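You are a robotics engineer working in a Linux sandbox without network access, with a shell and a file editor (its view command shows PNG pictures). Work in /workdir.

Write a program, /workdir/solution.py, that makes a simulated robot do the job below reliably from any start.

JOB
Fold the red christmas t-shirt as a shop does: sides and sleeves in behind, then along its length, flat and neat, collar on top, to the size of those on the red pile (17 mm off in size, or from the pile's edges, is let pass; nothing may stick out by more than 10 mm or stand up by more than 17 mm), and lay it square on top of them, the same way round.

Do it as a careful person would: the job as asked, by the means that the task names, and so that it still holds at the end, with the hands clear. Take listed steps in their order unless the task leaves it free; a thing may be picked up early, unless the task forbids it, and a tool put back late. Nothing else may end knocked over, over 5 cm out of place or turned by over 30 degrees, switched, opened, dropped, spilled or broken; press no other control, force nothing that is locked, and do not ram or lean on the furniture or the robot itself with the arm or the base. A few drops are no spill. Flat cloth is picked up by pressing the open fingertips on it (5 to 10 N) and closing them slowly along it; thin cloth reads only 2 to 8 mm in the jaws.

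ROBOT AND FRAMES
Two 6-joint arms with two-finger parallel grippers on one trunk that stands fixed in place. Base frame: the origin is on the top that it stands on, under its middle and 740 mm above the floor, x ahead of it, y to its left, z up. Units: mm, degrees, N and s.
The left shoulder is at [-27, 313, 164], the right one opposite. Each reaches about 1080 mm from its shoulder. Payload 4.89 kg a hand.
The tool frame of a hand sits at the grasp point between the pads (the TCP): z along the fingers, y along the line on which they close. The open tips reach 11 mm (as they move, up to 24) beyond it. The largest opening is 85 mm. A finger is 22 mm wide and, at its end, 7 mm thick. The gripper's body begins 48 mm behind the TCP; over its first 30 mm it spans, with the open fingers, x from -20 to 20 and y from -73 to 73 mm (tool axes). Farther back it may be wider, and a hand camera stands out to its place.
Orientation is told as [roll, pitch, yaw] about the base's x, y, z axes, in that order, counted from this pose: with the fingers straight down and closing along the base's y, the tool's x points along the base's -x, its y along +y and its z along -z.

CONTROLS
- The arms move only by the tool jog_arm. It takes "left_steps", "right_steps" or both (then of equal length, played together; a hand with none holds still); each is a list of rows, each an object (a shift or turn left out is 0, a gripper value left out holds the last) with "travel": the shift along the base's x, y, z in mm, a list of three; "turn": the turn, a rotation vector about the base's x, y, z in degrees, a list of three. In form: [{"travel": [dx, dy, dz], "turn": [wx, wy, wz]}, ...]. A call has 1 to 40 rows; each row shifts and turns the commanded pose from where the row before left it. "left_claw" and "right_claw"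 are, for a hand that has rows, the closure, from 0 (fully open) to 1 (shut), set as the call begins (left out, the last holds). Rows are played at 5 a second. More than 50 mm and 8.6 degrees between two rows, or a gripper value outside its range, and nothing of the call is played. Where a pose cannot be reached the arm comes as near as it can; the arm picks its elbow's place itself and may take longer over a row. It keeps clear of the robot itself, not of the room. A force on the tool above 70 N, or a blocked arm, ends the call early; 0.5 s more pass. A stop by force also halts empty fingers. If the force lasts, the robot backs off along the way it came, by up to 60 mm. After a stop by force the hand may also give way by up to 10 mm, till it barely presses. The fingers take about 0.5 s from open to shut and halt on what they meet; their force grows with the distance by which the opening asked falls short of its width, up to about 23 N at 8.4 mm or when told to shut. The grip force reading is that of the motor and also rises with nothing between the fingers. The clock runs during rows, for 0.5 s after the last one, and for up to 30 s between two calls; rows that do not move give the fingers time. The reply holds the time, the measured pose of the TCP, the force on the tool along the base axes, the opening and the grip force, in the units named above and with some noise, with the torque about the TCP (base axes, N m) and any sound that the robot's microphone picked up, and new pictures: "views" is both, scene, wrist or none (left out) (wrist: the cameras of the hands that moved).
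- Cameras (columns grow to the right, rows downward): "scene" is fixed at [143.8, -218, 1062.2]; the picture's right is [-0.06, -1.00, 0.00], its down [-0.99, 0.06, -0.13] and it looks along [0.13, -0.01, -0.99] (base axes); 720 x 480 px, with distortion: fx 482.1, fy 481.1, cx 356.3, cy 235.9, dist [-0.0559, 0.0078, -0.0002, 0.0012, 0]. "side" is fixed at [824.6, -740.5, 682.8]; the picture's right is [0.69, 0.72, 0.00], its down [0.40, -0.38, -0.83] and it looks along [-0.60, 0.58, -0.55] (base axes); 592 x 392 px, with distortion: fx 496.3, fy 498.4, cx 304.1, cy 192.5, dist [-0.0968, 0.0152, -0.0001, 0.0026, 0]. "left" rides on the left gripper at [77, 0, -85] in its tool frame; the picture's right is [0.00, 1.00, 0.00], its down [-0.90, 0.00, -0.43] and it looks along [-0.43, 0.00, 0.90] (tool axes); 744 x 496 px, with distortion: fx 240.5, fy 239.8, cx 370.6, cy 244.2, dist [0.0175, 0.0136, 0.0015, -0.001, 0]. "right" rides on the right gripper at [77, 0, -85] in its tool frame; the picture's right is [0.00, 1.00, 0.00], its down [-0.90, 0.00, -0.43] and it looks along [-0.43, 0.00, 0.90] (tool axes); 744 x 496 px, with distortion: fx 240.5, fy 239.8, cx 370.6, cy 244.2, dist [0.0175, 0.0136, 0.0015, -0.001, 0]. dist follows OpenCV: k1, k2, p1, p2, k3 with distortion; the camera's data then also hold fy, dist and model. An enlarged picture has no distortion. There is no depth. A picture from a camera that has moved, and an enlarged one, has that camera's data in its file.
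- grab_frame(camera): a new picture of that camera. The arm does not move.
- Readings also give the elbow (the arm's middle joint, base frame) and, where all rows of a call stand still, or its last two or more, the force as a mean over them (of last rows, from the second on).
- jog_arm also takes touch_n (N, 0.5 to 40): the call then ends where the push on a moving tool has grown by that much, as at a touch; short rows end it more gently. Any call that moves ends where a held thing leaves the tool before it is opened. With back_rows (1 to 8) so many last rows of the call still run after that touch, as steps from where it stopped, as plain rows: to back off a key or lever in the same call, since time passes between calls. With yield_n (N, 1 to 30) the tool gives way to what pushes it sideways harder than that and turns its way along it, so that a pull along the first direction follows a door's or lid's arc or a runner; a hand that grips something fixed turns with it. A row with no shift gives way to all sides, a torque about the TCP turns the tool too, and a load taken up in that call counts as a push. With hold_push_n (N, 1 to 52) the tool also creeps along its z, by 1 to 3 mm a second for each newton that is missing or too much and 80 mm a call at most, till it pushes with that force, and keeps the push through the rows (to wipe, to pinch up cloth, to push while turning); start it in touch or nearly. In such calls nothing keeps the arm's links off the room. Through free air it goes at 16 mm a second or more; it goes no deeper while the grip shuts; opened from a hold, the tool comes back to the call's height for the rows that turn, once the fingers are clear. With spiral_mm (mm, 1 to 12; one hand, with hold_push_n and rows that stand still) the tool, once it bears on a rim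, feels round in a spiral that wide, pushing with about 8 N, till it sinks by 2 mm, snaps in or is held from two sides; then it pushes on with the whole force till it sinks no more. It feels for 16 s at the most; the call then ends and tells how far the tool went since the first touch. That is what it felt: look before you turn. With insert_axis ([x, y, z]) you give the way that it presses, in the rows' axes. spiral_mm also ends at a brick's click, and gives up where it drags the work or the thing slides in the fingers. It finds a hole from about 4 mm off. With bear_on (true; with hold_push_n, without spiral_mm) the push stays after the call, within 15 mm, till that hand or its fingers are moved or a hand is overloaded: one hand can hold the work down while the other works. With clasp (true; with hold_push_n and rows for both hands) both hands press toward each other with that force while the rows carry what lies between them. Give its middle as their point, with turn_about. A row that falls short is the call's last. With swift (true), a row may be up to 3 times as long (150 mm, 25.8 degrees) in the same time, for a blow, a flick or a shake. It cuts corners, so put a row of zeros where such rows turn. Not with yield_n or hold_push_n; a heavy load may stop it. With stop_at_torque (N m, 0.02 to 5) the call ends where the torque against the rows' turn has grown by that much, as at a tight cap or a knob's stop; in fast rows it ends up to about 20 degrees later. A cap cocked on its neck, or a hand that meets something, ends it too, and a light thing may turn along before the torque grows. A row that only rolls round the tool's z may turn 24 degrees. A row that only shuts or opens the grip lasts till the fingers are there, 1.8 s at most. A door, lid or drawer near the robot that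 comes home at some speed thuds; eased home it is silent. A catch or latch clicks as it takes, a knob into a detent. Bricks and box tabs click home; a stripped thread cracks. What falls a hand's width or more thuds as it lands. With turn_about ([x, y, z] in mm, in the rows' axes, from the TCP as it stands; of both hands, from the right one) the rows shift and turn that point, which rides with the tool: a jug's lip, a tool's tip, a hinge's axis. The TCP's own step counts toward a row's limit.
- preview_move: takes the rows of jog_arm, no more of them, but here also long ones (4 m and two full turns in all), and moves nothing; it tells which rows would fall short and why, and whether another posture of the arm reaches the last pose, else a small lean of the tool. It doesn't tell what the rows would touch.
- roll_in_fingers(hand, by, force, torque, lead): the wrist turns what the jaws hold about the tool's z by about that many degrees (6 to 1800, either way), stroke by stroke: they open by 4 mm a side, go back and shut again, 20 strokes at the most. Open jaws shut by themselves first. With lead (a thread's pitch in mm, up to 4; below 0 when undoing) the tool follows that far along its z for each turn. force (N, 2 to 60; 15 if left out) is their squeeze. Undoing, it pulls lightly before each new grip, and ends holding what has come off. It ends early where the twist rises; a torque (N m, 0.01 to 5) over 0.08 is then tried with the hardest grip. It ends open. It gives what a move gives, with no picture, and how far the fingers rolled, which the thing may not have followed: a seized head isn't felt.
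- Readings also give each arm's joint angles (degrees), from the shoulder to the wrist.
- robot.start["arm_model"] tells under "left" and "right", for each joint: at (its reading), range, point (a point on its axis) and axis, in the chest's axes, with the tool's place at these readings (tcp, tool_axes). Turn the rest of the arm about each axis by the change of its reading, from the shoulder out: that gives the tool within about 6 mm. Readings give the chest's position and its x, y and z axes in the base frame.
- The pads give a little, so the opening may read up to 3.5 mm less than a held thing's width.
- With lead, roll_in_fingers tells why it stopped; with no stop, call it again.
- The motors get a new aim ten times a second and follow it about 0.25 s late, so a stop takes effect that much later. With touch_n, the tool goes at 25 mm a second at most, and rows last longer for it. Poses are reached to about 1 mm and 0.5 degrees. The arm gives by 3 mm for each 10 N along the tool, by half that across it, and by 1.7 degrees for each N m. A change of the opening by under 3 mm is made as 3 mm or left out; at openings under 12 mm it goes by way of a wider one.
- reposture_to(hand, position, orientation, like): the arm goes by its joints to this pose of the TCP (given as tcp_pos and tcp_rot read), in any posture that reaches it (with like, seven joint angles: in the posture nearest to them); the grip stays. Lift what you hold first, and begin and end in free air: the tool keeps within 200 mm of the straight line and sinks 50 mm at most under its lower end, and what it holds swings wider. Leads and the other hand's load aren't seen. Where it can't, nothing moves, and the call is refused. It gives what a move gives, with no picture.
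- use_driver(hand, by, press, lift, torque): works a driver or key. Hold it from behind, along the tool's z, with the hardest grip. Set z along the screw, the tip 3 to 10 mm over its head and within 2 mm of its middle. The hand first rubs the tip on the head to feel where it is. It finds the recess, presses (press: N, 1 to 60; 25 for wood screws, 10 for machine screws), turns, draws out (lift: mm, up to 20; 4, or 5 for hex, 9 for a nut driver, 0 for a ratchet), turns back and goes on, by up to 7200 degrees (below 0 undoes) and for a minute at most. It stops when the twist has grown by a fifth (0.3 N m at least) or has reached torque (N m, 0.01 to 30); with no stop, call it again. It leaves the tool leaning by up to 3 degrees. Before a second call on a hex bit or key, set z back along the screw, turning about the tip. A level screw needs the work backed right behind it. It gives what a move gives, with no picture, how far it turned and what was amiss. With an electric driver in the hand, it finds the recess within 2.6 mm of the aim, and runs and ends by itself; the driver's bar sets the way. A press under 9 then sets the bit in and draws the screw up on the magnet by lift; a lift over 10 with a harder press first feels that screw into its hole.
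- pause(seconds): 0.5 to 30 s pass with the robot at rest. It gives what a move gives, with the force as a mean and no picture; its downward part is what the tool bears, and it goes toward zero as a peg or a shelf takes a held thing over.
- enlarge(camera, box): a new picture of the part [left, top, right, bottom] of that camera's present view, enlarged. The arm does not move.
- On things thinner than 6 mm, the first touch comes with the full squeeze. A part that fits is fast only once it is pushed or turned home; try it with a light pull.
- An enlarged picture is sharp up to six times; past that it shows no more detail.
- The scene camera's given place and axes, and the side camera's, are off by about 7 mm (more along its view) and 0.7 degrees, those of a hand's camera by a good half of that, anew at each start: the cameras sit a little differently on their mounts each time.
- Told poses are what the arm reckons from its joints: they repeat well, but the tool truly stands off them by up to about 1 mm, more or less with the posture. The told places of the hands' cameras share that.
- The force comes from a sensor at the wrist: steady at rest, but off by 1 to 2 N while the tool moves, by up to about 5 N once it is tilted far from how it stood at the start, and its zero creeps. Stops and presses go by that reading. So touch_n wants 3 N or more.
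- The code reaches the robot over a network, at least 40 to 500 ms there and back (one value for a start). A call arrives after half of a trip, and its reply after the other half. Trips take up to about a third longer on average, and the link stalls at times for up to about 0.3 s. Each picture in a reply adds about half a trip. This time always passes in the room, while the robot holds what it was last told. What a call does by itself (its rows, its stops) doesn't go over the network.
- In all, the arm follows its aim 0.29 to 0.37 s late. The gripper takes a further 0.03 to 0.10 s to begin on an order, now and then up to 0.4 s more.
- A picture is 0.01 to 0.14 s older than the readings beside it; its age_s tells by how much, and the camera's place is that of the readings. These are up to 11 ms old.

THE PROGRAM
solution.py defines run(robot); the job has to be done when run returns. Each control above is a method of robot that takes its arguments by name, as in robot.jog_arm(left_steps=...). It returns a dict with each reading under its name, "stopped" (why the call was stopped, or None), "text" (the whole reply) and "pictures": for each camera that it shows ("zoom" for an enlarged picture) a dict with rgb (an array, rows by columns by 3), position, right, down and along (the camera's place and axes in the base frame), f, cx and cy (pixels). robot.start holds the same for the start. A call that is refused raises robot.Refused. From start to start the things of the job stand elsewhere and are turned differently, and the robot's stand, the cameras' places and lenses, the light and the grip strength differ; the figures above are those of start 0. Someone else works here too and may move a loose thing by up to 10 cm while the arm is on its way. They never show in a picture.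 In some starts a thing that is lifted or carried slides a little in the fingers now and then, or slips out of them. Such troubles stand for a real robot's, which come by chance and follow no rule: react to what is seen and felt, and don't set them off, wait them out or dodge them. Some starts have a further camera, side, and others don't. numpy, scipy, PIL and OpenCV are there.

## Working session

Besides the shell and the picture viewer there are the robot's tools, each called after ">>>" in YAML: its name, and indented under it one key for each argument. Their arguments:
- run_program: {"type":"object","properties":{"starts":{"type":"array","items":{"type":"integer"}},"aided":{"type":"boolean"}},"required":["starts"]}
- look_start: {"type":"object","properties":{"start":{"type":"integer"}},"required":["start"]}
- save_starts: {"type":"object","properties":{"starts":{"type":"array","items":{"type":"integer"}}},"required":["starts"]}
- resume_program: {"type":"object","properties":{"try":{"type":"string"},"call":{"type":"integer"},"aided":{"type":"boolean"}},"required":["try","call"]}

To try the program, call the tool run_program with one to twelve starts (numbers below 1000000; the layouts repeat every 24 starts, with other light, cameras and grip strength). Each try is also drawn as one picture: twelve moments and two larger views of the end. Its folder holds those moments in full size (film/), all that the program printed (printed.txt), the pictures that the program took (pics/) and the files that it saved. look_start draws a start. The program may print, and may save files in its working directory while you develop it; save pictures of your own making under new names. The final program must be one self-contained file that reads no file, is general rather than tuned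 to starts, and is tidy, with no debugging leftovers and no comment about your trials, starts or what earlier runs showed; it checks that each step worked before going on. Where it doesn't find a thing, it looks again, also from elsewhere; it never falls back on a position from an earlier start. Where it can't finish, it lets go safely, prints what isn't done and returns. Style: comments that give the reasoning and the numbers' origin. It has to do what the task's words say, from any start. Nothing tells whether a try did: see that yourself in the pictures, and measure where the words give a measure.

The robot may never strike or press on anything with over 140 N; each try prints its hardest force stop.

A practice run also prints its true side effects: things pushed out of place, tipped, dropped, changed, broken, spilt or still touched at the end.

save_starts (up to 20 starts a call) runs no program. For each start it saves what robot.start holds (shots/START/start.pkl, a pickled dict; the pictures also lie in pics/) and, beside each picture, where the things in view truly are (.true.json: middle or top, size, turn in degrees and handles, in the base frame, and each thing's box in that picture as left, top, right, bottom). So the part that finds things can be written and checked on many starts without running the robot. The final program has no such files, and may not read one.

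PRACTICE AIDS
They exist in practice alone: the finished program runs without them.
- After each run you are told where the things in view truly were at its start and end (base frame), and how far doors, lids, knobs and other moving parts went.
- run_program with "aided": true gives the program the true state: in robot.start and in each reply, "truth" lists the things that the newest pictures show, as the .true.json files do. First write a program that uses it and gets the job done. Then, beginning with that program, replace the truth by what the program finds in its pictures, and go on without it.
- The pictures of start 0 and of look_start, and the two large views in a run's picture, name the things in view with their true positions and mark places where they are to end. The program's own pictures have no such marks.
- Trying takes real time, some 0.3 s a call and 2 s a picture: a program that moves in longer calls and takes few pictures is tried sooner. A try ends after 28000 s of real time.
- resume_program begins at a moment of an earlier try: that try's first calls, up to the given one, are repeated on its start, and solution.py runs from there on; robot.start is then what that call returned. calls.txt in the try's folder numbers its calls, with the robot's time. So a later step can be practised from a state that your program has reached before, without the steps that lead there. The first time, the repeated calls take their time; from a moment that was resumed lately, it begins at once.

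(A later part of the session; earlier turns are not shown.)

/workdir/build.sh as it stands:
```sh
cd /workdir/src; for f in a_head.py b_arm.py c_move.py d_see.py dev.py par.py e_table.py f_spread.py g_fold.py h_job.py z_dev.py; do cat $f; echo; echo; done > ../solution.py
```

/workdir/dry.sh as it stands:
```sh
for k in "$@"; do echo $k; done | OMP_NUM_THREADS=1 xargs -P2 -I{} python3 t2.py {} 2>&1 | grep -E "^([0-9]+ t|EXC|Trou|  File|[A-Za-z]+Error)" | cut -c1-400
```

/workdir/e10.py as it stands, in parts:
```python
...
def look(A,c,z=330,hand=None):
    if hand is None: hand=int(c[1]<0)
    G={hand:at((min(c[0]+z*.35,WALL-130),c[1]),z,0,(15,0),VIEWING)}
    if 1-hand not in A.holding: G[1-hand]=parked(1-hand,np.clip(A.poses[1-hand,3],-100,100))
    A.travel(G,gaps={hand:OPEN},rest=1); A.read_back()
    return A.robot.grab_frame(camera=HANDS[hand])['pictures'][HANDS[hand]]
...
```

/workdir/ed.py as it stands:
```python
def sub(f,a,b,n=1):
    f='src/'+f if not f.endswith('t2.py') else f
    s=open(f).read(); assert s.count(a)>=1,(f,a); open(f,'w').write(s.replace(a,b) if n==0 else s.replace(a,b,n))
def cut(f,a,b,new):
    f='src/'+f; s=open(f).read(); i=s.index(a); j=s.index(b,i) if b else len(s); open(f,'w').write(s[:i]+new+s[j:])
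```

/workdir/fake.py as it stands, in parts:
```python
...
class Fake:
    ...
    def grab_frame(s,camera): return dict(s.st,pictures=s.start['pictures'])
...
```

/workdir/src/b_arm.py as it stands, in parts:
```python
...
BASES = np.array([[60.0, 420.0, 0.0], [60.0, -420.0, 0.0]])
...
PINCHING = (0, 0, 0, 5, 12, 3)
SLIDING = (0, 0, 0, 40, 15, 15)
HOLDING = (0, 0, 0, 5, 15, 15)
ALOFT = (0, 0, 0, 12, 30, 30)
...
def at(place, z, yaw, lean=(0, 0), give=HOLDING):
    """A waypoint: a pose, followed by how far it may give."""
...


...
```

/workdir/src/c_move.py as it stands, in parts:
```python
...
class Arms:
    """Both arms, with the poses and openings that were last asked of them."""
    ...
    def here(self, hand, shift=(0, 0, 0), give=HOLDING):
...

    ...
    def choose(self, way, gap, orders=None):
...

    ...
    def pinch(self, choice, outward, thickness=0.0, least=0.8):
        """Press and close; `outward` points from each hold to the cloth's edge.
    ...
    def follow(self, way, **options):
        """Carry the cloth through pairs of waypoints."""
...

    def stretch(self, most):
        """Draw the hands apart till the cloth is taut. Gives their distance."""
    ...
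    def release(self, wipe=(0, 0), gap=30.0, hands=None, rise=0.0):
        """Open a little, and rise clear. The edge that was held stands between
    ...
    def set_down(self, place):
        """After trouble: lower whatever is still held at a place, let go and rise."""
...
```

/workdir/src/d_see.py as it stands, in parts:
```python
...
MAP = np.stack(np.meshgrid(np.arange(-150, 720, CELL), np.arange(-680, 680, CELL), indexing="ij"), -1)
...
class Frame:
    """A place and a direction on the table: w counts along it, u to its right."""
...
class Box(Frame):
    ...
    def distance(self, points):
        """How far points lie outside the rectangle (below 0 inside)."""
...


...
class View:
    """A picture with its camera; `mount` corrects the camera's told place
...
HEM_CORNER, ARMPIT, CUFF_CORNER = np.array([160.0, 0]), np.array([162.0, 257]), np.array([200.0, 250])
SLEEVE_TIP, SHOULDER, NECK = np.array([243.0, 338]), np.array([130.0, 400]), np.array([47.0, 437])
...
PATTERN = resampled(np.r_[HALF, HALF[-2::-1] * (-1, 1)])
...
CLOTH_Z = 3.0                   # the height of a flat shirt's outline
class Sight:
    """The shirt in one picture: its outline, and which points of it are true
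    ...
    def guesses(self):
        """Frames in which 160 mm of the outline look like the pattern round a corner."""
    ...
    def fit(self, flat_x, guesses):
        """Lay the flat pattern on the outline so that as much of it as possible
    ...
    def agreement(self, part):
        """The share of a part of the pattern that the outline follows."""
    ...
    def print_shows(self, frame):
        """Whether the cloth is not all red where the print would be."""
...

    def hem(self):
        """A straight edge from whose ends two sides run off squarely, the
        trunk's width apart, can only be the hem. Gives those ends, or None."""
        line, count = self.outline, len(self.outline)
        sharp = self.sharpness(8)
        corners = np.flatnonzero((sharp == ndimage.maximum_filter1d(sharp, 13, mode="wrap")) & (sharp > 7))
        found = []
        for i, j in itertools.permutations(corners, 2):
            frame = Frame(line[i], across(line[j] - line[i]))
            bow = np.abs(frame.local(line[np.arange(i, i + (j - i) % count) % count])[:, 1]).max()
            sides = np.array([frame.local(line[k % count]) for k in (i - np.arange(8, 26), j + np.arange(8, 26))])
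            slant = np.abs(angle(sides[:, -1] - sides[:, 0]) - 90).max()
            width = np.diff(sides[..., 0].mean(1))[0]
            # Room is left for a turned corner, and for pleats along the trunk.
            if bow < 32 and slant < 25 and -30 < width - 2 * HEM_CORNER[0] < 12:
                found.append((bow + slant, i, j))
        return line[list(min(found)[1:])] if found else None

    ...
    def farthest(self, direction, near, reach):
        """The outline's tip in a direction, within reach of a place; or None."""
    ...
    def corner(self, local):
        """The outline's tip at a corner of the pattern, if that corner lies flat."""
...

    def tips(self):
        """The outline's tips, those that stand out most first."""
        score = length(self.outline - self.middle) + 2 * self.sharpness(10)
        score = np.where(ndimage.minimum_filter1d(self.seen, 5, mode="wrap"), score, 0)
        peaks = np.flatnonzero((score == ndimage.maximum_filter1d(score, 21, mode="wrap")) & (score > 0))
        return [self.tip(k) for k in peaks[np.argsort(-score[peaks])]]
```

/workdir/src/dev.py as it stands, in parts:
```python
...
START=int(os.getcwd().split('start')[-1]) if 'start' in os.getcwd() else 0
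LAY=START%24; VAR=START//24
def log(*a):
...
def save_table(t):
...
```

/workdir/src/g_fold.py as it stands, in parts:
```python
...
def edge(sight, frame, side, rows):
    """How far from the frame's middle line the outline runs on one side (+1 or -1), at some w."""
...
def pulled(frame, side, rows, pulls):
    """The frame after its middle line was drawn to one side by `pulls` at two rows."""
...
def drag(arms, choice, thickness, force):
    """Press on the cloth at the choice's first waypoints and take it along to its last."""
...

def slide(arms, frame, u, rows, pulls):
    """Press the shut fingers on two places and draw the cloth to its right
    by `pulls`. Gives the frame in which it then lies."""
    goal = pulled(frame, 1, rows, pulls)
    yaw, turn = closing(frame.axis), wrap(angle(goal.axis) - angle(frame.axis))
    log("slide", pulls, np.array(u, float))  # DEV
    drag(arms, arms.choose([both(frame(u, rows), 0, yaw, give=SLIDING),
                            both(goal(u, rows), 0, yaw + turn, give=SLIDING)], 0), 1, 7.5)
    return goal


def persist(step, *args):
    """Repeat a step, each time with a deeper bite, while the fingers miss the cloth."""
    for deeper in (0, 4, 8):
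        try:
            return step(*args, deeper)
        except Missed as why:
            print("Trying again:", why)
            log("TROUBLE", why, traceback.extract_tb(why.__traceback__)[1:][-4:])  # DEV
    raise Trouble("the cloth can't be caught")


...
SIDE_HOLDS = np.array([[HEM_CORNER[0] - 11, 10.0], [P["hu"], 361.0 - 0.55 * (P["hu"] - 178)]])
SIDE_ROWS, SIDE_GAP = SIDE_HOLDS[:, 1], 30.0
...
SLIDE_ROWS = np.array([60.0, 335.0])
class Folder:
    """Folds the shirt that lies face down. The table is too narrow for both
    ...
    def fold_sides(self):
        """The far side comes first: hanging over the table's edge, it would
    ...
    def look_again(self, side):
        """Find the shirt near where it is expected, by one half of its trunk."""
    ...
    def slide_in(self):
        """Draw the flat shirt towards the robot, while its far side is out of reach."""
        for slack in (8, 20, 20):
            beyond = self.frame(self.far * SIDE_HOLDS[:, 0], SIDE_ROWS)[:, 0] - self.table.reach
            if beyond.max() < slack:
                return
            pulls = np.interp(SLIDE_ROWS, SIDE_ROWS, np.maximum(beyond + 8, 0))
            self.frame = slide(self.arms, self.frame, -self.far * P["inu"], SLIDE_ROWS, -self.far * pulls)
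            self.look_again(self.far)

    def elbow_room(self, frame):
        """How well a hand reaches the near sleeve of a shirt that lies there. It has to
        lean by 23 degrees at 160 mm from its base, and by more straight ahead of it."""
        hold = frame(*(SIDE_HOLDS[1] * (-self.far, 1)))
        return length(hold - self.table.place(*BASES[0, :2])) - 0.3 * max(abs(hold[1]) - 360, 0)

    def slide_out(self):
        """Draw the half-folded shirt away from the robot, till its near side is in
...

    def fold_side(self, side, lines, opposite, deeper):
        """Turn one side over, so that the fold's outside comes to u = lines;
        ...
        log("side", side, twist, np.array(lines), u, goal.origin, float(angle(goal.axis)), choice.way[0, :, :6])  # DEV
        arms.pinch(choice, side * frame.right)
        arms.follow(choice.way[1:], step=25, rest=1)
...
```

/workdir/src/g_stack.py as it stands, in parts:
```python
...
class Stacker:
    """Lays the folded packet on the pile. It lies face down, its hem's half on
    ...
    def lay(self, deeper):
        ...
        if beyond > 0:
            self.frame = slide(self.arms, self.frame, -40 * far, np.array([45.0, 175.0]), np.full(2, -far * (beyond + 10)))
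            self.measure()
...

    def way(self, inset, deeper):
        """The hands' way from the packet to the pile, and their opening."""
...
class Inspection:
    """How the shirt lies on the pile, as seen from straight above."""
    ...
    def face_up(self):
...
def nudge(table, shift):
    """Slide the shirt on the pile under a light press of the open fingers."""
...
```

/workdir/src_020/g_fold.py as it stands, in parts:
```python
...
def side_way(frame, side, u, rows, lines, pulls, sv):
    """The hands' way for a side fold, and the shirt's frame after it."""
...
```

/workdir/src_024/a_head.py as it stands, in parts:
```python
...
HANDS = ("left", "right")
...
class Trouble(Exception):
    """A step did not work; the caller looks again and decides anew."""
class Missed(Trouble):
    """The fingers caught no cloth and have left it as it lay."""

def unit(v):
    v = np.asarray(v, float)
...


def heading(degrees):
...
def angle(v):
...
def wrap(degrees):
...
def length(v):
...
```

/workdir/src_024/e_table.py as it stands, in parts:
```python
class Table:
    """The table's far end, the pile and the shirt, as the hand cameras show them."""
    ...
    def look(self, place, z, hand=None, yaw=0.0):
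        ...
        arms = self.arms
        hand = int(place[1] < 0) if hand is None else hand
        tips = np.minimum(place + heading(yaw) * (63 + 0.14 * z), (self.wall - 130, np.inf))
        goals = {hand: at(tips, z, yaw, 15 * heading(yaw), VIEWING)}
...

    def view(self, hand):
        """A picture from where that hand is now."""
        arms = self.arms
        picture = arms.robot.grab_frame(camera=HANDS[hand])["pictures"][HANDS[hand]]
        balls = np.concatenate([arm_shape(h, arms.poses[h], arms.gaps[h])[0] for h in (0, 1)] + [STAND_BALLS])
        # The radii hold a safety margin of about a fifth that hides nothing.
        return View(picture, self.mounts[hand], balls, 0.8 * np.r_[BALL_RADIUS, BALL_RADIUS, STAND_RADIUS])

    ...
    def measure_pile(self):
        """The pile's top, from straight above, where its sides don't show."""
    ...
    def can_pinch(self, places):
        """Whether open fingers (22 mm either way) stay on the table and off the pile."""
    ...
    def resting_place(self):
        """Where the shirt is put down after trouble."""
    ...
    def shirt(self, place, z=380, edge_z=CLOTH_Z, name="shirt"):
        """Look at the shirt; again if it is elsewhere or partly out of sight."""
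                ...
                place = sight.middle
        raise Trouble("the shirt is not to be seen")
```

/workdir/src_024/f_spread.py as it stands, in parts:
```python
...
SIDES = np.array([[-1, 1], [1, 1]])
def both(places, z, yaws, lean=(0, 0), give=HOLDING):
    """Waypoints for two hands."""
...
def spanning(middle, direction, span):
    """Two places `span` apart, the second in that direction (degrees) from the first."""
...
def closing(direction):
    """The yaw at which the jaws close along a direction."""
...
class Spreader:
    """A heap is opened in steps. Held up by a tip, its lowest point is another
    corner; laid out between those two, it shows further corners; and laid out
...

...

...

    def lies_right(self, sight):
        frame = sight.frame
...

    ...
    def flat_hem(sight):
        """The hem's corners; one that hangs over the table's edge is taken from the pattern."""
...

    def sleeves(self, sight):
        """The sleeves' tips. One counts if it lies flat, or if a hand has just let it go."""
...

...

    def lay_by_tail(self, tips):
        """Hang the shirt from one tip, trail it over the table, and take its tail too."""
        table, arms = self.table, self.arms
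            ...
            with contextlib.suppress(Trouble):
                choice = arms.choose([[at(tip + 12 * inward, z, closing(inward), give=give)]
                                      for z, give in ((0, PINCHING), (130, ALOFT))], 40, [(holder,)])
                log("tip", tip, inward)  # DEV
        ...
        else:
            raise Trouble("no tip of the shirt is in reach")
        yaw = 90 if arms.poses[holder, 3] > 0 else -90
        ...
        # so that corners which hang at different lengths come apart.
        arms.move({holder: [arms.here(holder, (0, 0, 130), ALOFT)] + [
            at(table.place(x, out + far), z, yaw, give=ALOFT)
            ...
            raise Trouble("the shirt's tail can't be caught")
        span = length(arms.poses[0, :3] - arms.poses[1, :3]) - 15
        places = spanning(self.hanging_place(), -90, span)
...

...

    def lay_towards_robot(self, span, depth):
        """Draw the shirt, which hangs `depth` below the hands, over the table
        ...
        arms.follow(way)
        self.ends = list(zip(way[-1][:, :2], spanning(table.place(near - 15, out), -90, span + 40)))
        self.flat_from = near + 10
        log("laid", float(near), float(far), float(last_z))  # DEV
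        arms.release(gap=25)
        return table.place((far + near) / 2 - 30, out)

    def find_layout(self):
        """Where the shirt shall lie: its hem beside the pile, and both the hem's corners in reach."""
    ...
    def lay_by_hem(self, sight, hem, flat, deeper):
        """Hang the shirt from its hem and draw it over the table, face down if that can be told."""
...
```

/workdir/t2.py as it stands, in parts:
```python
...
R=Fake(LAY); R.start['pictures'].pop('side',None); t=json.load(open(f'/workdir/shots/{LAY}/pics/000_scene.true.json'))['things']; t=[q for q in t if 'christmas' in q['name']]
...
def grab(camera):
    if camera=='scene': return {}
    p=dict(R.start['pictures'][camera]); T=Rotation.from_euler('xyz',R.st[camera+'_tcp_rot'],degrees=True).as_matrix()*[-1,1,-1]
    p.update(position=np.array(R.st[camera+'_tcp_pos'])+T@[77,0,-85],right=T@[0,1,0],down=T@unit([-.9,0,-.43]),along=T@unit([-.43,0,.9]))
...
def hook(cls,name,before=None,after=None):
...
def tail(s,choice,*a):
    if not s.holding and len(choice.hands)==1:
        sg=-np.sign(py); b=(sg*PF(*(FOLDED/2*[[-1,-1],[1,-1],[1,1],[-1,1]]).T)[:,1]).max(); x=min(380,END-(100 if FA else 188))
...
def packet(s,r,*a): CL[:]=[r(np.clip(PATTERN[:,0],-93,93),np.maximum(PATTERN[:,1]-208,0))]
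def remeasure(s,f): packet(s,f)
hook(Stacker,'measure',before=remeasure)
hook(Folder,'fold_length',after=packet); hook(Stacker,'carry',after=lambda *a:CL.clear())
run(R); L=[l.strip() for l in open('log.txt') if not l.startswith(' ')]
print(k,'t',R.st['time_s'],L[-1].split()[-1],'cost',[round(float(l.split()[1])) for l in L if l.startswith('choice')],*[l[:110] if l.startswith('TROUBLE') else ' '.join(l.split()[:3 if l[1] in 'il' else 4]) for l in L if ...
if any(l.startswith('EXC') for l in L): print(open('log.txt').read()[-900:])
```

View /workdir/v/m.png

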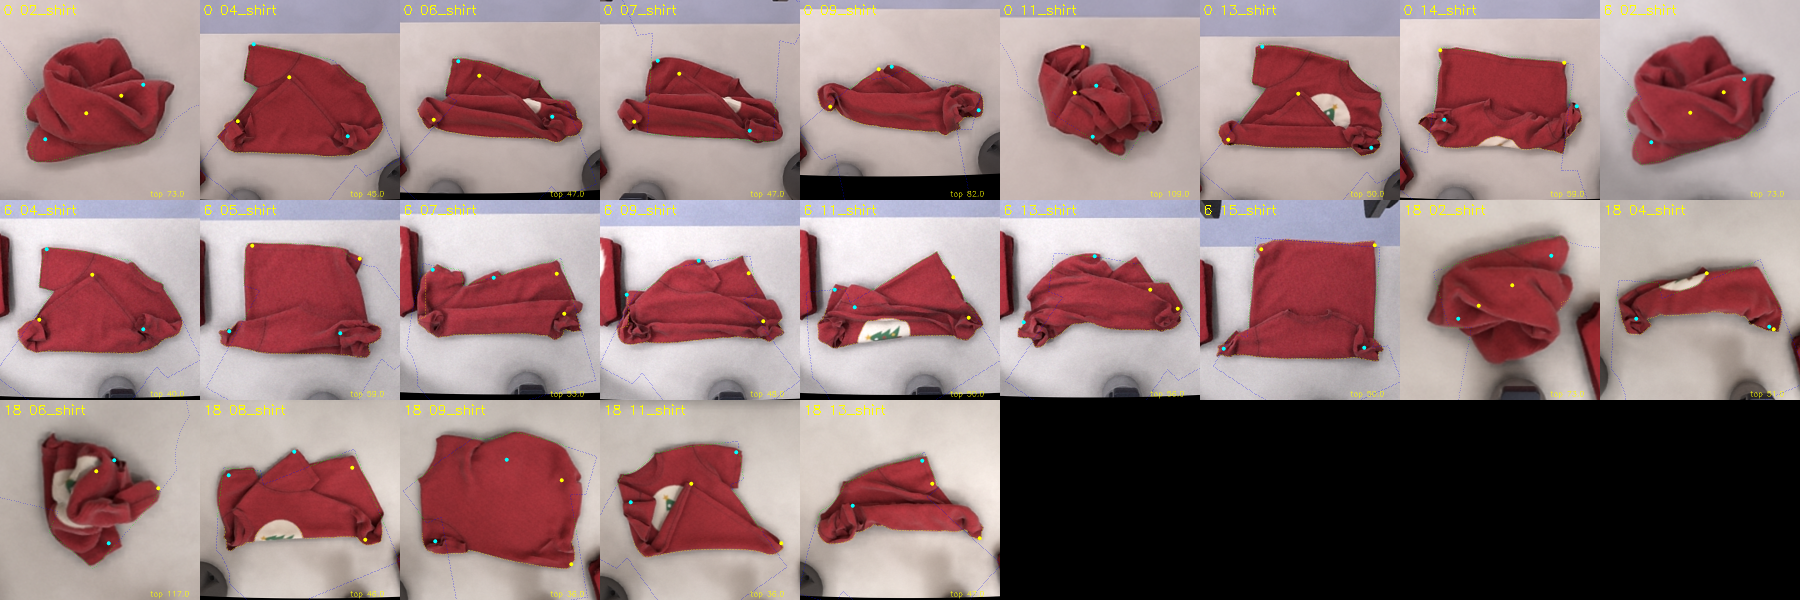

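```bash
cd /workdir; cat > e3.py <<'E'
from ed import *
F='f_spread.py'
cut(F,'    """A heap is opened in steps.','    def lies_right','''    """A heap is opened in steps. Held up by a tip, its lowest point is the far
    end of a diagonal. Laid out by that, it shows a sleeve; laid out by both
    sleeves, its hem; and laid out by the corners of its hem, it lies flat."""

    def __init__(self, table):
        self.table, self.arms = table, table.arms
        self.layout, self.tries = None, 0
        # After a lay towards the robot the cloth is bunched up till x = flat_from,
        # and `span` is how far apart the hands had held it.
        self.flat_from, self.span = -np.inf, 0

    def spread(self, place):
        """Gives the sight of the shirt as it lies ready for folding."""
        table, arms, failures = self.table, self.arms, 0
        self.layout = self.find_layout()
        for _ in range(P["lays"]):
            if arms.reply["time_s"] > P["tmax"]: raise Done  # DEV
            try:
                sight = table.shirt(place)
                sight.fit((self.flat_from, table.end), sight.guesses())
                on_table = sight.frame(*PATTERN.T)[:, 0] < table.end - 12
                trunk = on_table & ((PATTERN[:, 1] < 220) | (np.abs(PATTERN[:, 0]) < 105))
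                flat = self.flat_from < 0 and sight.agreement(on_table) > 0.55
                log("ready?", sight.agreement(trunk), sight.agreement(on_table), sight.frame.origin, float(angle(sight.frame.axis)), sight.print_shows(sight.frame))  # DEV
                if flat and sight.agreement(trunk) > 0.7 and self.lies_right(sight):
                    return sight
                hem = self.flat_hem(sight) if flat else sight.hem(self.flat_from)
                sleeve, tips = self.other_sleeve(sight), self.tips(sight)
                log("spread", sight.agreement(slice(None)), flat, hem is not None, sleeve is not None, arms.holding)  # DEV
                self.flat_from = -np.inf
                if sleeve and hem is None:
                    place = self.lay_by_sleeves(*sleeve)
                else:
                    arms.release(gap=25)
                    place = (self.lay_by_hem(sight, hem, flat, 4 * failures) if hem is not None and failures < 3
                             else self.lay_by_tail(tips))
                failures = 0
            except Unseen:
                arms.release(gap=25)
                place = self.take_from_pile()
            except Trouble as why:
                print("Trying again:", why)
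                log("TROUBLE", why, traceback.extract_tb(why.__traceback__)[1:][-4:])  # DEV
                failures, self.flat_from = failures + 1, -np.inf
                place = place if isinstance(why, Missed) else table.resting_place()
                arms.set_down(place)
        raise Trouble("the shirt does not come to lie flat")

''')
cut(F,'    def sleeves(self','    def tips(self','''    def other_sleeve(self, sight):
        """The tip of the sleeve that no hand holds, after a lay by a diagonal; or None."""
        if not self.arms.holding:
            return None
        apex = sight.farthest(np.array([1.0, 0]), sight.middle, 400)
        tips = [sight.corner(local) for local in SIDES * SLEEVE_TIP
                if sight.agreement(slice(None)) > 0.2 and sight.frame(*local)[0] > self.flat_from]
        tips = [tip for tip in tips if tip and tip[0][0] > apex[0][0] - 60]
        # No two places but the ends of a diagonal are over 495 mm apart.
        return max(tips, key=lambda tip: tip[0][0]) if tips else apex if self.span > 495 else None

''')
sub(F,'''    def lay_by_tail(self, tips):
        """Hang the shirt from one tip, trail it over the table, and take its tail too."""''','''    def take_from_pile(self):
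        """Open the shirt that lies on the pile, from a shoulder if that can be caught."""
        pile = self.table.pile
        tips = [(pile(u, w), -unit(pile(u, w) - pile.origin)) for u, w in ((-62, 85), (62, 85), (0, 10), (-62, -80), (62, -80))]
        for tip in tips:
            with contextlib.suppress(Unheld):
                return self.lay_by_tail([tip], self.table.top + 12)
        raise Trouble("the shirt is neither beside the pile nor on it")

    def lay_by_tail(self, tips, surface=0.0):
        """Hang the shirt from one tip, trail it over the table, and take its tail too."""''')
sub(F,'''[[at(tip + 12 * inward, z, closing(inward), give=give)]
                                      for z, give in ((0, PINCHING), (130, ALOFT))]''','''[[at(tip + 12 * inward, surface + z, closing(inward), give=give)]
                                      for z, give in ((0, TIPPING), (130, ALOFT))]''')
sub(F,'raise Trouble("no tip of the shirt is in reach")','raise Unheld("no tip of the shirt can be caught")')
sub(F,'arms.here(holder, (0, 0, 130), ALOFT)] + [','arms.here(holder, (0, 0, 130 + 4 * surface), ALOFT)] + [')
cut(F,'        span = length(arms.poses[0, :3] - arms.poses[1, :3]) - 15','    def lay_towards_robot','''        # Below a diagonal, the other sleeve hangs 312 mm deep.
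        self.span = self.hang([arms.here(h, (0, 0, 100 * (h != holder)), ALOFT) for h in (0, 1)])
        place = self.lay_towards_robot(self.span, 312 if self.span > 470 else 270)
        # That sleeve now lies farthest from the robot, and nearer to the hem's corner
        # than to the first sleeve. The hand on that one keeps its hold for now.
        red = MAP[table.view(None).red(CLOTH_Z)]
        red = red[(np.abs(red[:, 1] - place[1]) < 230) & (red[:, 0] < table.end + 20) & (table.pile.distance(red) > 40)]
        apex = red[red[:, 0] > red[:, 0].max() - 25].mean(0) if len(red) else place
        log("apex", apex, arms.poses[:, :2])  # DEV
        arms.release(gap=25, hands=[int(np.argmin(length(arms.poses[:, :2] - apex)))])
        return place

    def lay_by_sleeves(self, tip, inward):
        """One hand holds a sleeve already; the other takes this tip."""
        table, arms = self.table, self.arms
        for bite in (12, 20, 28):
            grasp = np.minimum(tip + bite * inward, (table.reach, np.inf))
            if not table.can_pinch(grasp):
                continue
            with contextlib.suppress(Missed):
                arms.pinch(arms.choose([[at(grasp, 0, closing(inward), give=TIPPING)]], 36, [(1 - arms.holding[0],)]), -inward)
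                break
        else:
            raise Missed("the sleeve can't be caught")
        span = self.hang([arms.here(h, (*(0.1 * (arms.poses[1 - h, :2] - arms.poses[h, :2])), 150), ALOFT) for h in (0, 1)])
        place = self.lay_towards_robot(span, SLEEVE_TIP[1] + 8)
        arms.release(gap=25)
        return place

    def hang(self, lifted):
        """Lift the shirt between the hands and draw it taut. Gives their distance."""
        table, arms = self.table, self.arms
        middle = table.place(min(400, table.wall - 130), table.border + 215)
        places = spanning(middle, -90, max(length(arms.poses[0, :3] - arms.poses[1, :3]) - 15, 250))
        arms.follow([lifted, both(places, 380, np.floor(arms.poses[:, 3] / 180) * 180 + 90, give=ALOFT)])
        return arms.stretch(540)

''')
sub(F,'''        self.ends = list(zip(way[-1][:, :2], spanning(table.place(near - 15, out), -90, span + 40)))
''','')
sub(F,'''        log("laid", float(near), float(far), float(last_z))  # DEV
        arms.release(gap=25)
''','''        log("laid", float(near), float(far), float(last_z))  # DEV
''')
sub('b_arm.py','SLIDING = ','TIPPING = (0, 0, 0, 10, 12, 3)\nSLIDING = ')
sub('a_head.py','''def unit(v)''','''class Unheld(Missed):
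    """Not even a first hold on the shirt was found."""


class Unseen(Trouble):
    """The shirt is nowhere on the table."""


def unit(v)''')
sub('e_table.py','raise Trouble("the shirt is not to be seen")','raise Unseen("the shirt is not to be seen")')
sub('e_table.py','''        hand = int(place[1] < 0) if hand is None else hand
''','''        if hand is None:
            hand = 1 - arms.holding[0] if arms.holding else int(place[1] < 0)
''')
sub('e_table.py','''        """A picture from where that hand is now."""
        arms = self.arms
        picture = arms.robot.grab_frame(camera=HANDS[hand])["pictures"][HANDS[hand]]''','''        """A picture from where that hand is now; with no hand, the scene camera's."""
        arms, camera = self.arms, "scene" if hand is None else HANDS[hand]
        picture = arms.robot.grab_frame(camera=camera)["pictures"][camera]''')
sub('e_table.py','View(picture, self.mounts[hand], balls,','View(picture, np.zeros(6) if hand is None else self.mounts[hand], balls,')
sub('d_see.py','    def hem(self):','    def hem(self, flat_from):')
sub('d_see.py','''            if bow < 32 and slant < 25 and -30 < width - 2 * HEM_CORNER[0] < 12:''','''            # Far from where the cloth is bunched up, deeper pleats do not mislead.
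            pleats = 58 if min(line[i, 0], line[j, 0]) > flat_from + 80 > 0 else 30
            if bow < 32 and slant < 25 and -pleats < width - 2 * HEM_CORNER[0] < 12:''')
sub('d_see.py','''            # Room is left for a turned corner, and for pleats along the trunk.
            # Far from where the cloth is bunched up, deeper pleats do not mislead.''','''            # Room is left for a turned corner, and for pleats along the trunk; for
            # deeper ones where the cloth is known not to be bunched up.''')
sub('../t2.py','x','x') if 0 else None
E
python3 e3.py; sed -i 's/g_fold.py h_job.py/g_fold.py g_stack.py h_job.py/' build.sh; cat > src/h_job.py <<'E'
# ---------------------------------------------------------------------------
# The job
# ---------------------------------------------------------------------------

def job(table, spreader, place):
    sight = spreader.spread(place)
    if P["stop"] == "flat": raise Done  # DEV
    folder = Folder(table, sight)
    stacker = Stacker(table, *persist(folder.fold_length, folder.fold_sides()))
    table.measure_pile()
    persist(stacker.lay)
    seen = Inspection(table)
    good = seen.good()
    if P["nudge"] and seen.face_up():
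        off = (seen.excess[2:] - seen.excess[:2]) / 2
        shift = -off if length(off) > 10 else unit(off) * -14
        with contextlib.suppress(Trouble):
            nudge(table, table.pile(*shift) - table.pile.origin)
            Inspection(table)
    return good


def run(robot):
    arms = Arms(robot)
    table = Table(arms)
    save_table(table)  # DEV
    spreader = Spreader(table)
    place, on_pile = table.place(260, 110), False
    for _ in range(P["attempts"]):
        try:
            if on_pile:
                on_pile, place = False, spreader.take_from_pile()
            if job(table, spreader, place):
                return
            on_pile = True
        except Trouble as why:
            print("Trouble:", why)
            log("TROUBLE", why, traceback.extract_tb(why.__traceback__)[1:][-4:])  # DEV
            place = table.resting_place()
            arms.set_down(place)
E
cat > src/par.py <<'E'
P=dict(lays=25,attempts=2,tmax=470,stop='',loose=12,hgap=28,hbite=8,width=-1,longer=16,lnear=41,lfar=57,lwipe=50,collarx=320,inu=40,hu=188,most=92,
 short=16,
 pgap=58,poff=9,drag=8,over=2,endz=34,prise=6,pwipe=55,prel=30,pleast=4.5,hleast=3.3,nudge=1,nforce=3.5)
if START%2: P.update(endz=26,prise=14,over=4)
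E
python3 - <<'E'
s=open('/workdir/t2.py').read()
s=s.replace("    if camera=='scene': return {}\n","    if camera=='scene': return dict(R.st,pictures={'scene':R.start['pictures']['scene']})\n")
s=s.replace("def remeasure(s,f): packet(s,f)","def remeasure(s): packet(s,s.frame)")
s=s.replace("hook(Folder,'fold_length',after=packet)","hook(Folder,'fold_length',after=lambda s,r,*a:packet(s,r[0]))")
s=s.replace("run(R);","""Stacker.left_behind=lambda s,g:np.zeros(2)
_os=Spreader.other_sleeve; _hem=Sight.hem; N=[0]
def os_(s,sight):
    if not s.arms.holding: return None
    N[0]=1; k=s.arms.holding[0]; return sight.farthest(unit([1,.3*(2*k-1)]),sight.middle,400)
def hem_(s,f): return _hem(s,f) if N[0]==2 else None
Spreader.other_sleeve=os_; Sight.hem=hem_
def sl(*a): N[0]=2
hook(Spreader,'lay_by_sleeves',after=sl)
Inspection.good=lambda s:False
_job=job
def job(t,s,p):
    r=_job(t,s,p); s.take_from_pile(); return True
run(R);""")
s=s.replace("if not s.holding and len(choice.hands)==1:","if not s.holding and len(choice.hands)==1:")
open('/workdir/t2.py','w').write(s)
E
sh build.sh; sh dry.sh 0 1 4 8
```

```text
1 t 304.3 28.6 cost [2, 0, 0, 19, 3, 1, 0, 106, 46, 26, 21, 20, 2, 1, 0, 0] slide [10.8, 70.1] side -1 0 slide [-50.8, -112.6] side 1 60 carry 19 14 16.8
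0 t 317.2 31.7 cost [2, 0, 0, 16, 2, 0, 0, 30, 21, 18, 17, 16, 2, 2, 1, 0] slide [10.8, 70] side -1 0 slide [-51, -112.6] side 1 60 carry 19 14 46.6
Trouble: a side of the shirt is out of reach
4 t 169.3 14.8 cost [2, 0, 0, 21, 4, 2, 1] slide [14.9, 97] side -1 0 slide [-50.2, -108.9] TROUBLE a side of the shirt is out of reach ['fold_sides:1497', 'persist:1460', 'g:31', 'fold_side:1586']
8 t 282.7 25.5 cost [4, 0, 0, 8, 9, 2, 14, 8, 6, 6, 6, 2, 2, 0, 0] side 1 25 side -1 45 carry 19 14 23.3
```

```bash
cd /workdir; cat > e4.py <<'E'
from ed import *
F='g_fold.py'
cut(F,'    def fold_side(self','        arms.pinch(choice, side * frame.right)','''    def side_way(self, frame, side, u, lines, deeper=0):
        """The best Choice for turning a side over from holds at u, and the frame afterwards."""
        # Closing drags the cloth outwards by most of the inner finger's way.
        goal, choices = pulled(frame, side, SIDE_ROWS, np.array([11.0, 8.0])), []
        # A hand can lean only across its jaws' line, so near its base the
        # jaws on the sleeve are twisted from across the shirt towards its length.
        for twist in (0, 25, 45, 60, 75):
            jaws, rows = heading(np.array([0.0, -twist])), SIDE_ROWS - (0, deeper + twist / 9)
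            held_u, held_w = (np.c_[u, rows] - SIDE_GAP / 2 * jaws).T
            yaw, line = closing(frame(side * jaws[:, 0], jaws[:, 1]) - frame.origin), lines + P["short"]
            flap = held_u - line
            way = [both(frame(side * u, rows), 0, yaw, give=PINCHING), both(frame(side * (u + 4), held_w), 14, yaw)]
            # The flap rolls over in a low arc, drawn 6 mm longer to keep it smooth.
            way += [both(goal(side * (line + out * flap), held_w + (0, 6)), z + up * np.minimum(0.8 * flap, 75), yaw)
                    for out, z, up in ((1, 14, 0), (0.5, 10, 0.7), (-0.1, 10, 1), (-0.7, 14, 0.5), (-1, 22, 0))]
            choices += [choice._replace(cost=choice.cost + twist / 15) for choice in self.arms.choices(way, SIDE_GAP)]
            if any(choice.cost < 4 + twist / 15 for choice in choices):
                break
        return min(choices, key=lambda choice: choice.cost, default=None), goal

    def fold_side(self, side, lines, opposite, deeper):
        """Turn one side over, so that the fold's outside comes to u = lines;
        `opposite` is where the other side's fold runs, if there is one."""
        if deeper:
            self.look_again(side)
        arms, sight, frame = self.arms, self.sight, self.frame
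        u = np.array([np.median(edge(sight, frame, side, row + np.array([-6, 2, 10]))) for row in SIDE_ROWS]) - 11
        u = np.minimum(u - (deeper, 0), (np.inf, SIDE_HOLDS[1, 0]))
        u -= np.maximum(frame(side * u, SIDE_ROWS)[:, 0] - (self.table.end - 20), 0)
        if np.any(u < lines + 30):
            raise Trouble("a side of the shirt does not lie flat")
        for nearer in (0, 12, 24):
            choice, goal = self.side_way(frame, side, u - (0, nearer), lines, deeper)
            if choice:
                break
        else:
            raise Trouble("a side of the shirt is out of reach")
        log("side", side, int(choice.cost), np.array(lines), u, nearer, goal.origin, float(angle(goal.axis)), choice.way[0, :, :6])  # DEV
''')
E
python3 e4.py; sh build.sh; cat > t21.py <<'E'
import sys
src=open('/workdir/t2.py').read(); src=src[:src.index('Stacker.left_behind=')]
exec(src)
def explore(s):
    t=s.table; print('layout',LAY,'end',t.end,'wall',t.wall,'border',round(t.border),'now',s.frame(0,SLIDE_ROWS).round().tolist())
    for th in (10,0,-10,-20):
        ax=t.place(np.sin(np.radians(th)),np.cos(np.radians(th))); row=[]
        for dx in (12,0,-40,-80):
            f=Frame(t.place(0,t.border+150),ax); far=np.sign(f.right[0])
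            m=min((t.end-90-f(0,np.array([0,410.]))[:,0]).min(),t.wall-140-f(0,335)[0]); f=Frame(f.origin+(m+dx,0),ax)
            while t.pile.distance(f(-far*149,10))>36 and t.pile.distance(f(-far*np.arange(-90,161,10.),0)).min()>14 and t.pile.distance(f(-far*np.arange(20,161,10.),10)).min()>34: f=Frame(f.origin-t.place(0,3),ax)
            c,_=s.side_way(f,-far,SIDE_HOLDS[:,0],np.array([88.,80]))
            h=f(-far*188,355); row.append(f"{h.round().astype(int).tolist()} "+(f"c{c.cost:.0f} l{length(c.way[0,:,4:6]).max():.0f}" if c else '--'))
        print(th,*row,sep=' | ')
    raise Done
Folder.slide_out=explore
run(R)
E
for k in 4 1 7 13 23 0; do echo $k; done | OMP_NUM_THREADS=1 xargs -P2 -I{} sh -c 'python3 t21.py {} > /tmp/o{}.txt 2>&1'; cat /tmp/o{4,1,7,13,23,0}.txt
```

```text
layout 4 end 406.5 wall 2000.0 border -61 now [[234.0, -34.0], [206.0, -308.0]]
10 | [134, -337] c101 l41 | [122, -340] -- | [82, -346] -- | [42, -343] --
0 | [141, -315] c26 l26 | [129, -315] c31 l29 | [89, -312] c88 l41 | [49, -306] c78 l34
-10 | [82, -289] c36 l30 | [70, -286] c37 l30 | [30, -277] c39 l28 | [-10, -262] c37 l28
-20 | [30, -254] c37 l27 | [18, -248] c35 l26 | [-22, -233] c27 l16 | [-62, -212] c16 l6
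layout 1 end 448.5 wall 2000.0 border -54 now [[276.0, -40.0], [244.0, -313.0]]
10 | [176, -319] c18 l23 | [164, -325] c22 l25 | [124, -331] c144 l46 | [84, -337] --
0 | [183, -289] c13 l18 | [171, -295] c16 l20 | [131, -313] c30 l29 | [91, -325] --
-10 | [124, -281] c25 l26 | [112, -284] c28 l27 | [72, -302] c47 l32 | [32, -314] --
-20 | [72, -257] c30 l25 | [60, -263] c34 l27 | [20, -281] c50 l31 | [-20, -293] --
layout 7 end 448.5 wall 2000.0 border -21 now [[276.0, -73.0], [244.0, -346.0]]
10 | [176, -379] c26 l29 | [164, -379] c82 l41 | [124, -379] -- | [84, -385] --
0 | [183, -355] c20 l26 | [171, -355] c23 l28 | [131, -355] -- | [91, -349] --
-10 | [124, -335] -- | [112, -332] -- | [72, -326] -- | [32, -314] --
-20 | [72, -305] c80 l36 | [60, -299] c64 l33 | [20, -287] c75 l32 | [-20, -269] c61 l34
layout 13 end 552.0 wall 544.0 border -52 now [[277.0, 39.0], [286.0, 314.0]]
10 | [234, 336] c8 l16 | [222, 336] c10 l18 | [182, 345] c19 l24 | [142, 348] c122 l45
0 | [228, 324] c8 l14 | [216, 327] c9 l17 | [176, 324] c18 l23 | [136, 324] c29 l29
-10 | [227, 205] c0 l0 | [215, 244] c3 l7 | [175, 313] c17 l22 | [135, 310] c27 l27
-20 | [176, 169] c1 l3 | [164, 205] c5 l9 | [124, 292] c28 l28 | [84, 289] c37 l30
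layout 23 end 655.5 wall 647.5 border 5 now [[350.0, 94.0], [395.0, 365.0]]
10 | [338, 345] c0 l0 | [326, 348] c0 l0 | [286, 363] c4 l10 | [246, 375] c9 l16
0 | [332, 324] c1 l0 | [320, 330] c1 l0 | [280, 342] c3 l8 | [240, 357] c8 l16
-10 | [331, 295] c1 l0 | [319, 298] c1 l0 | [279, 313] c1 l7 | [239, 328] c6 l14
-20 | [279, 268] c1 l1 | [267, 277] c1 l4 | [227, 289] c4 l12 | [187, 304] c13 l18
layout 0 end 448.5 wall 2000.0 border -87 now [[275.0, -7.0], [244.0, -280.0]]
10 | [176, -257] c10 l17 | [164, -263] c13 l17 | [124, -284] c25 l26 | [84, -293] c90 l30
0 | [183, -223] c4 l9 | [171, -229] c6 l12 | [131, -250] c16 l20 | [91, -268] c27 l26
-10 | [124, -215] c11 l14 | [112, -221] c13 l15 | [72, -239] c23 l21 | [32, -260] c33 l25
-20 | [72, -192] c13 l11 | [60, -198] c16 l12 | [20, -216] c23 l15 | [-20, -237] c30 l19
```

```bash
cd /workdir; cat > e5.py <<'E'
from ed import *
F='g_fold.py'
cut(F,'def slide(arms','def persist','''def slide(arms, frame, goal, u, rows):
    """Press the shut fingers on two places of the cloth and draw it from one frame to another."""
    yaw, turn = closing(frame.axis), wrap(angle(goal.axis) - angle(frame.axis))
    log("slide", (goal(u, rows) - frame(u, rows)).ravel(), np.array(u, float))  # DEV
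    drag(arms, arms.choose([both(frame(u, rows), 0, yaw, give=SLIDING),
                            both(goal(u, rows), 0, yaw + turn, give=SLIDING)], 0), 1, 7.5)
    return goal


''')
sub(F,'''            pulls = np.interp(SLIDE_ROWS, SIDE_ROWS, np.maximum(beyond + 8, 0))
            self.frame = slide(self.arms, self.frame, -self.far * P["inu"], SLIDE_ROWS, -self.far * pulls)''','''            goal = pulled(self.frame, -self.far, SIDE_ROWS, np.maximum(beyond + 8, 0))
            self.frame = slide(self.arms, self.frame, goal, -self.far * P["inu"], SLIDE_ROWS)''')
cut(F,'    def slide_out(self','    def side_way','''    def roomier(self, frame):
        """The nearest frame in which the near sleeve is in easy reach: farther out,
        then nearer to the pile. The far fold stays on the table, or its flap would fall open."""
        table, rows = self.table, np.array([0.0, 410.0])
        now, most = frame(0, rows), min(table.end - P["most"], table.wall - 135)
        for x in np.r_[np.arange(now[1, 0] - 40, most, 10), most]:
            xs = np.minimum(np.maximum((x, x + 40), now[:, 0]), most)
            frame = Frame((xs[0], now[0, 1]), table.place(xs[1] - xs[0], rows[1]))
            if self.elbow_room(frame) > 190:
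                break
        for _ in range(8):
            nearer = Frame(frame(0, -5), frame.axis)
            if self.elbow_room(frame) > 190 or table.pile.distance(nearer(-self.far * np.arange(-90, 161, 10.0), 0)).min() < 30:
                break
            frame = nearer
        return frame

    def slide_out(self):
        """Draw the half-folded shirt away from the robot, till its near side is in reach."""
        for enough, least in ((175, 10), (160, 22), (160, 22)):
            frame, goal = self.frame, self.roomier(self.frame)
            if self.elbow_room(frame) > enough or self.elbow_room(goal) < self.elbow_room(frame) + least:
                return
            u = np.minimum(self.table.reach - 8 - goal(0, SLIDE_ROWS)[:, 0], 60)
            self.frame = slide(self.arms, frame, goal, self.far * u, SLIDE_ROWS)
            self.look_again(-self.far)

''')
sub('g_stack.py','''            self.frame = slide(self.arms, self.frame, -40 * far, np.array([45.0, 175.0]), np.full(2, -far * (beyond + 10)))''','''            goal = Frame(self.frame(-far * (beyond + 10), 0), self.frame.axis)
            self.frame = slide(self.arms, self.frame, goal, -40 * far, np.array([45.0, 175.0]))''')
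sub('par.py','most=92','most=90')
sub('../t2.py',"' '.join(l.split()[:3 if l[1] in 'il' else 4])","' '.join(l.split()[:5 if l[1]=='l' else 3 if l[1]=='i' else 4])") if 0 else None
s=open('t2.py').read().replace("l.split()[:3 if l[1] in 'il' else 4]","l.split()[:5 if l[1]=='l' else 3 if l[1]=='i' else 4]"); open('t2.py','w').write(s)
E
python3 e5.py; sh build.sh; time sh dry.sh 4 1 7 0 13 23 2 3 5 6 8 9 10 11 12 14 15 16 17 18 19 20 21 22
```

```text
1 t 304.3 31.0 cost [2, 0, 0, 19, 3, 0, 3, 1, 0, 0] slide [-11, 8, -69, 8] side -1 0 slide [83, 36, 115, 35] side 1 18 carry 19 14 16.4
4 t 292.7 33.7 cost [2, 0, 0, 21, 4, 2, 2, 1, 0] slide [-15, 11, -94, 7] side -1 2 side 1 102 carry 19 14 8.7
7 t 300.7 32.4 cost [0, 0, 0, 23, 5, 1, 2, 0, 1, 0] slide [-11, 8, -69, 8] side -1 0 slide [83, 7, 115, 5] side 1 27 carry 19 14 4.5
0 t 315.6 33.1 cost [2, 0, 0, 16, 2, 0, 3, 2, 1, 0] slide [-11, 8, -69, 8] side -1 0 slide [83, 47, 115, 45] side 1 12 carry 19 14 46.0
23 t 289.7 20.7 cost [0, 0, 0, 18, 0, 2, 0, 0, 0] side 1 3 slide [74, 5, 55, 7] side -1 8 carry 19 14 10.6
13 t 319.8 31.1 cost [0, 0, 0, 21, 1, 0, 5, 0, 1, 0, 0] slide [-4.3, -2.9, -26.6, -1.1] side 1 3 slide [132, 2, 123, 2] side -1 9 slide [-40.5, 0.4, -40.5, 0.4] carry 19 14 27.6
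2 t 297.1 22.2 cost [8, 0, 0, 17, 2, 0, 3, 0, 0, 0] slide [-11, 8, -69, 8] side -1 0 slide [83, 7, 115, 5] side 1 19 carry 19 14 4.2
3 t 304.3 23.7 cost [0, 0, 0, 17, 2, 0, 3, 2, 0, 0] slide [-10, 8, -66, 8] side -1 0 slide [83, 47, 115, 45] side 1 14 carry 19 14 32.8
5 t 286.8 22.3 cost [0, 0, 0, 8, 2, 3, 0, 0] side 1 3 side -1 10 carry 19 14 36.2
6 t 291.1 23.8 cost [0, 0, 0, 12, 0, 3, 0, 4, 0] slide [-11, 8, -69, 8] side -1 0 side 1 18 carry 19 14 10.5
8 t 282.7 22.6 cost [4, 0, 0, 8, 2, 2, 0, 0] side 1 3 side -1 9 carry 19 14 23.3
9 t 306.7 25.2 cost [1, 0, 0, 10, 0, 3, 2, 0, 0] slide [-3.1, -2.1, -19.1, -1] side 1 2 side -1 14 carry 19 14 26.7
10 t 318.7 26.7 cost [1, 0, 0, 12, 0, 0, 2, 1, 0, 0] slide [-3.1, -2.1, -19.1, -1] side 1 2 slide [66, -4, 85, -5] side -1 7 carry 19 14 51.5
11 t 279.5 24.5 cost [0, 0, 0, 8, 2, 2, 0, 0] side 1 3 side -1 9 carry 19 14 31.3
12 t 292.3 31.1 cost [0, 0, 0, 13, 0, 3, 1, 20, 0] slide [-10, 8, -67, 8] side -1 0 side 1 18 carry 19 14 11.9
14 t 293.8 23.5 cost [0, 0, 0, 6, 2, 2, 0, 0] side 1 3 side -1 6 carry 19 14 39.0
16 t 289.5 25.9 cost [0, 0, 0, 6, 2, 2, 0, 0] side 1 3 side -1 6 carry 19 14 69.9
15 t 302.1 31.5 cost [2, 0, 0, 12, 0, 0, 2, 1, 0, 0] slide [-3.1, -2.1, -19.1, -1] side 1 2 slide [56, -4, 75, -5] side -1 8 carry 19 14 25.8
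17 t 307.4 32.7 cost [4, 0, 0, 10, 0, 0, 2, 2, 1, 0] slide [-3.1, -2.1, -19.2, -1] side 1 2 slide [25.9, -4.3, 44.5, -5.5] side -1 10 carry 19 14 22.4
18 t 340.6 32.0 cost [33, 0, 0, 11, 0, 0, 2, 1, 1, 0] slide [-3.1, -2.1, -19, -1] side 1 2 slide [47, -4, 65, -5] side -1 8 carry 19 14 22.0
20 t 285.5 23.1 cost [0, 0, 0, 8, 2, 1, 0, 0] side 1 3 side -1 9 carry 19 14 22.3
19 t 287.1 28.2 cost [2, 0, 0, 14, 1, 3, 0, 1, 0] slide [-11, 8, -69, 9] side -1 0 side 1 24 carry 19 14 3.4
21 t 292.5 27.6 cost [0, 0, 0, 16, 1, 0, 3, 0, 0, 0] slide [-11, 8, -69, 9] side -1 0 slide [83, 7, 115, 5] side 1 16 carry 19 14 4.7
22 t 290.4 26.6 cost [1, 0, 0, 8, 2, 2, 1, 0] side 1 3 side -1 9 carry 19 14 23.9
real	5m43.983s
user	11m5.533s
sys	0m10.389s
```

```bash
cd /workdir; cat > e6.py <<'E'
from ed import *
F='g_fold.py'
sub(F,'''        """How well a hand reaches the near sleeve of a shirt that lies there. It has to
        lean by 23 degrees at 160 mm from its base, and by more straight ahead of it."""''','''        """How well a hand reaches the near sleeve of a shirt that lies there. It has to lean by
        20 degrees at 165 mm from its base; by more straight ahead of it, or beside the robot."""''')
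sub(F,'''        return length(hold - self.table.place(*BASES[0, :2])) - 0.3 * max(abs(hold[1]) - 360, 0)''','''        return (length(hold - self.table.place(*BASES[0, :2]))
                - 0.3 * max(abs(hold[1]) - 360, 0) - 0.35 * max(170 - hold[0], 0))''')
sub(F,'self.elbow_room(frame) > 190','self.elbow_room(frame) > 200',0)
sub(F,'((175, 10), (160, 22), (160, 22))','((180, 10), (160, 22), (160, 22))')
E
python3 e6.py; sh build.sh; sh dry.sh 4 6 19 9
```

```text
6 t 300.3 27.7 cost [0, 0, 0, 12, 0, 0, 3, 0, 4, 0] slide [-11, 8, -69, 8] side -1 0 slide [80, 7, 114, 5] side 1 9 carry 19 14 10.0
4 t 305.7 33.8 cost [2, 0, 0, 21, 4, 1, 2, 2, 1, 0] slide [-15, 11, -94, 7] side -1 2 slide [82, 6, 111, 4] side 1 63 carry 19 14 7.1
19 t 296.5 27.9 cost [2, 0, 0, 14, 1, 0, 3, 0, 1, 0] slide [-11, 8, -69, 9] side -1 0 slide [83, 7, 115, 5] side 1 13 carry 19 14 3.2
9 t 313.2 28.9 cost [1, 0, 0, 10, 0, 0, 3, 2, 0, 0] slide [-3.1, -2.1, -19.1, -1] side 1 2 slide [26.7, -4.2, 44.7, -5.3] side -1 8 carry 19 14 26.9
```

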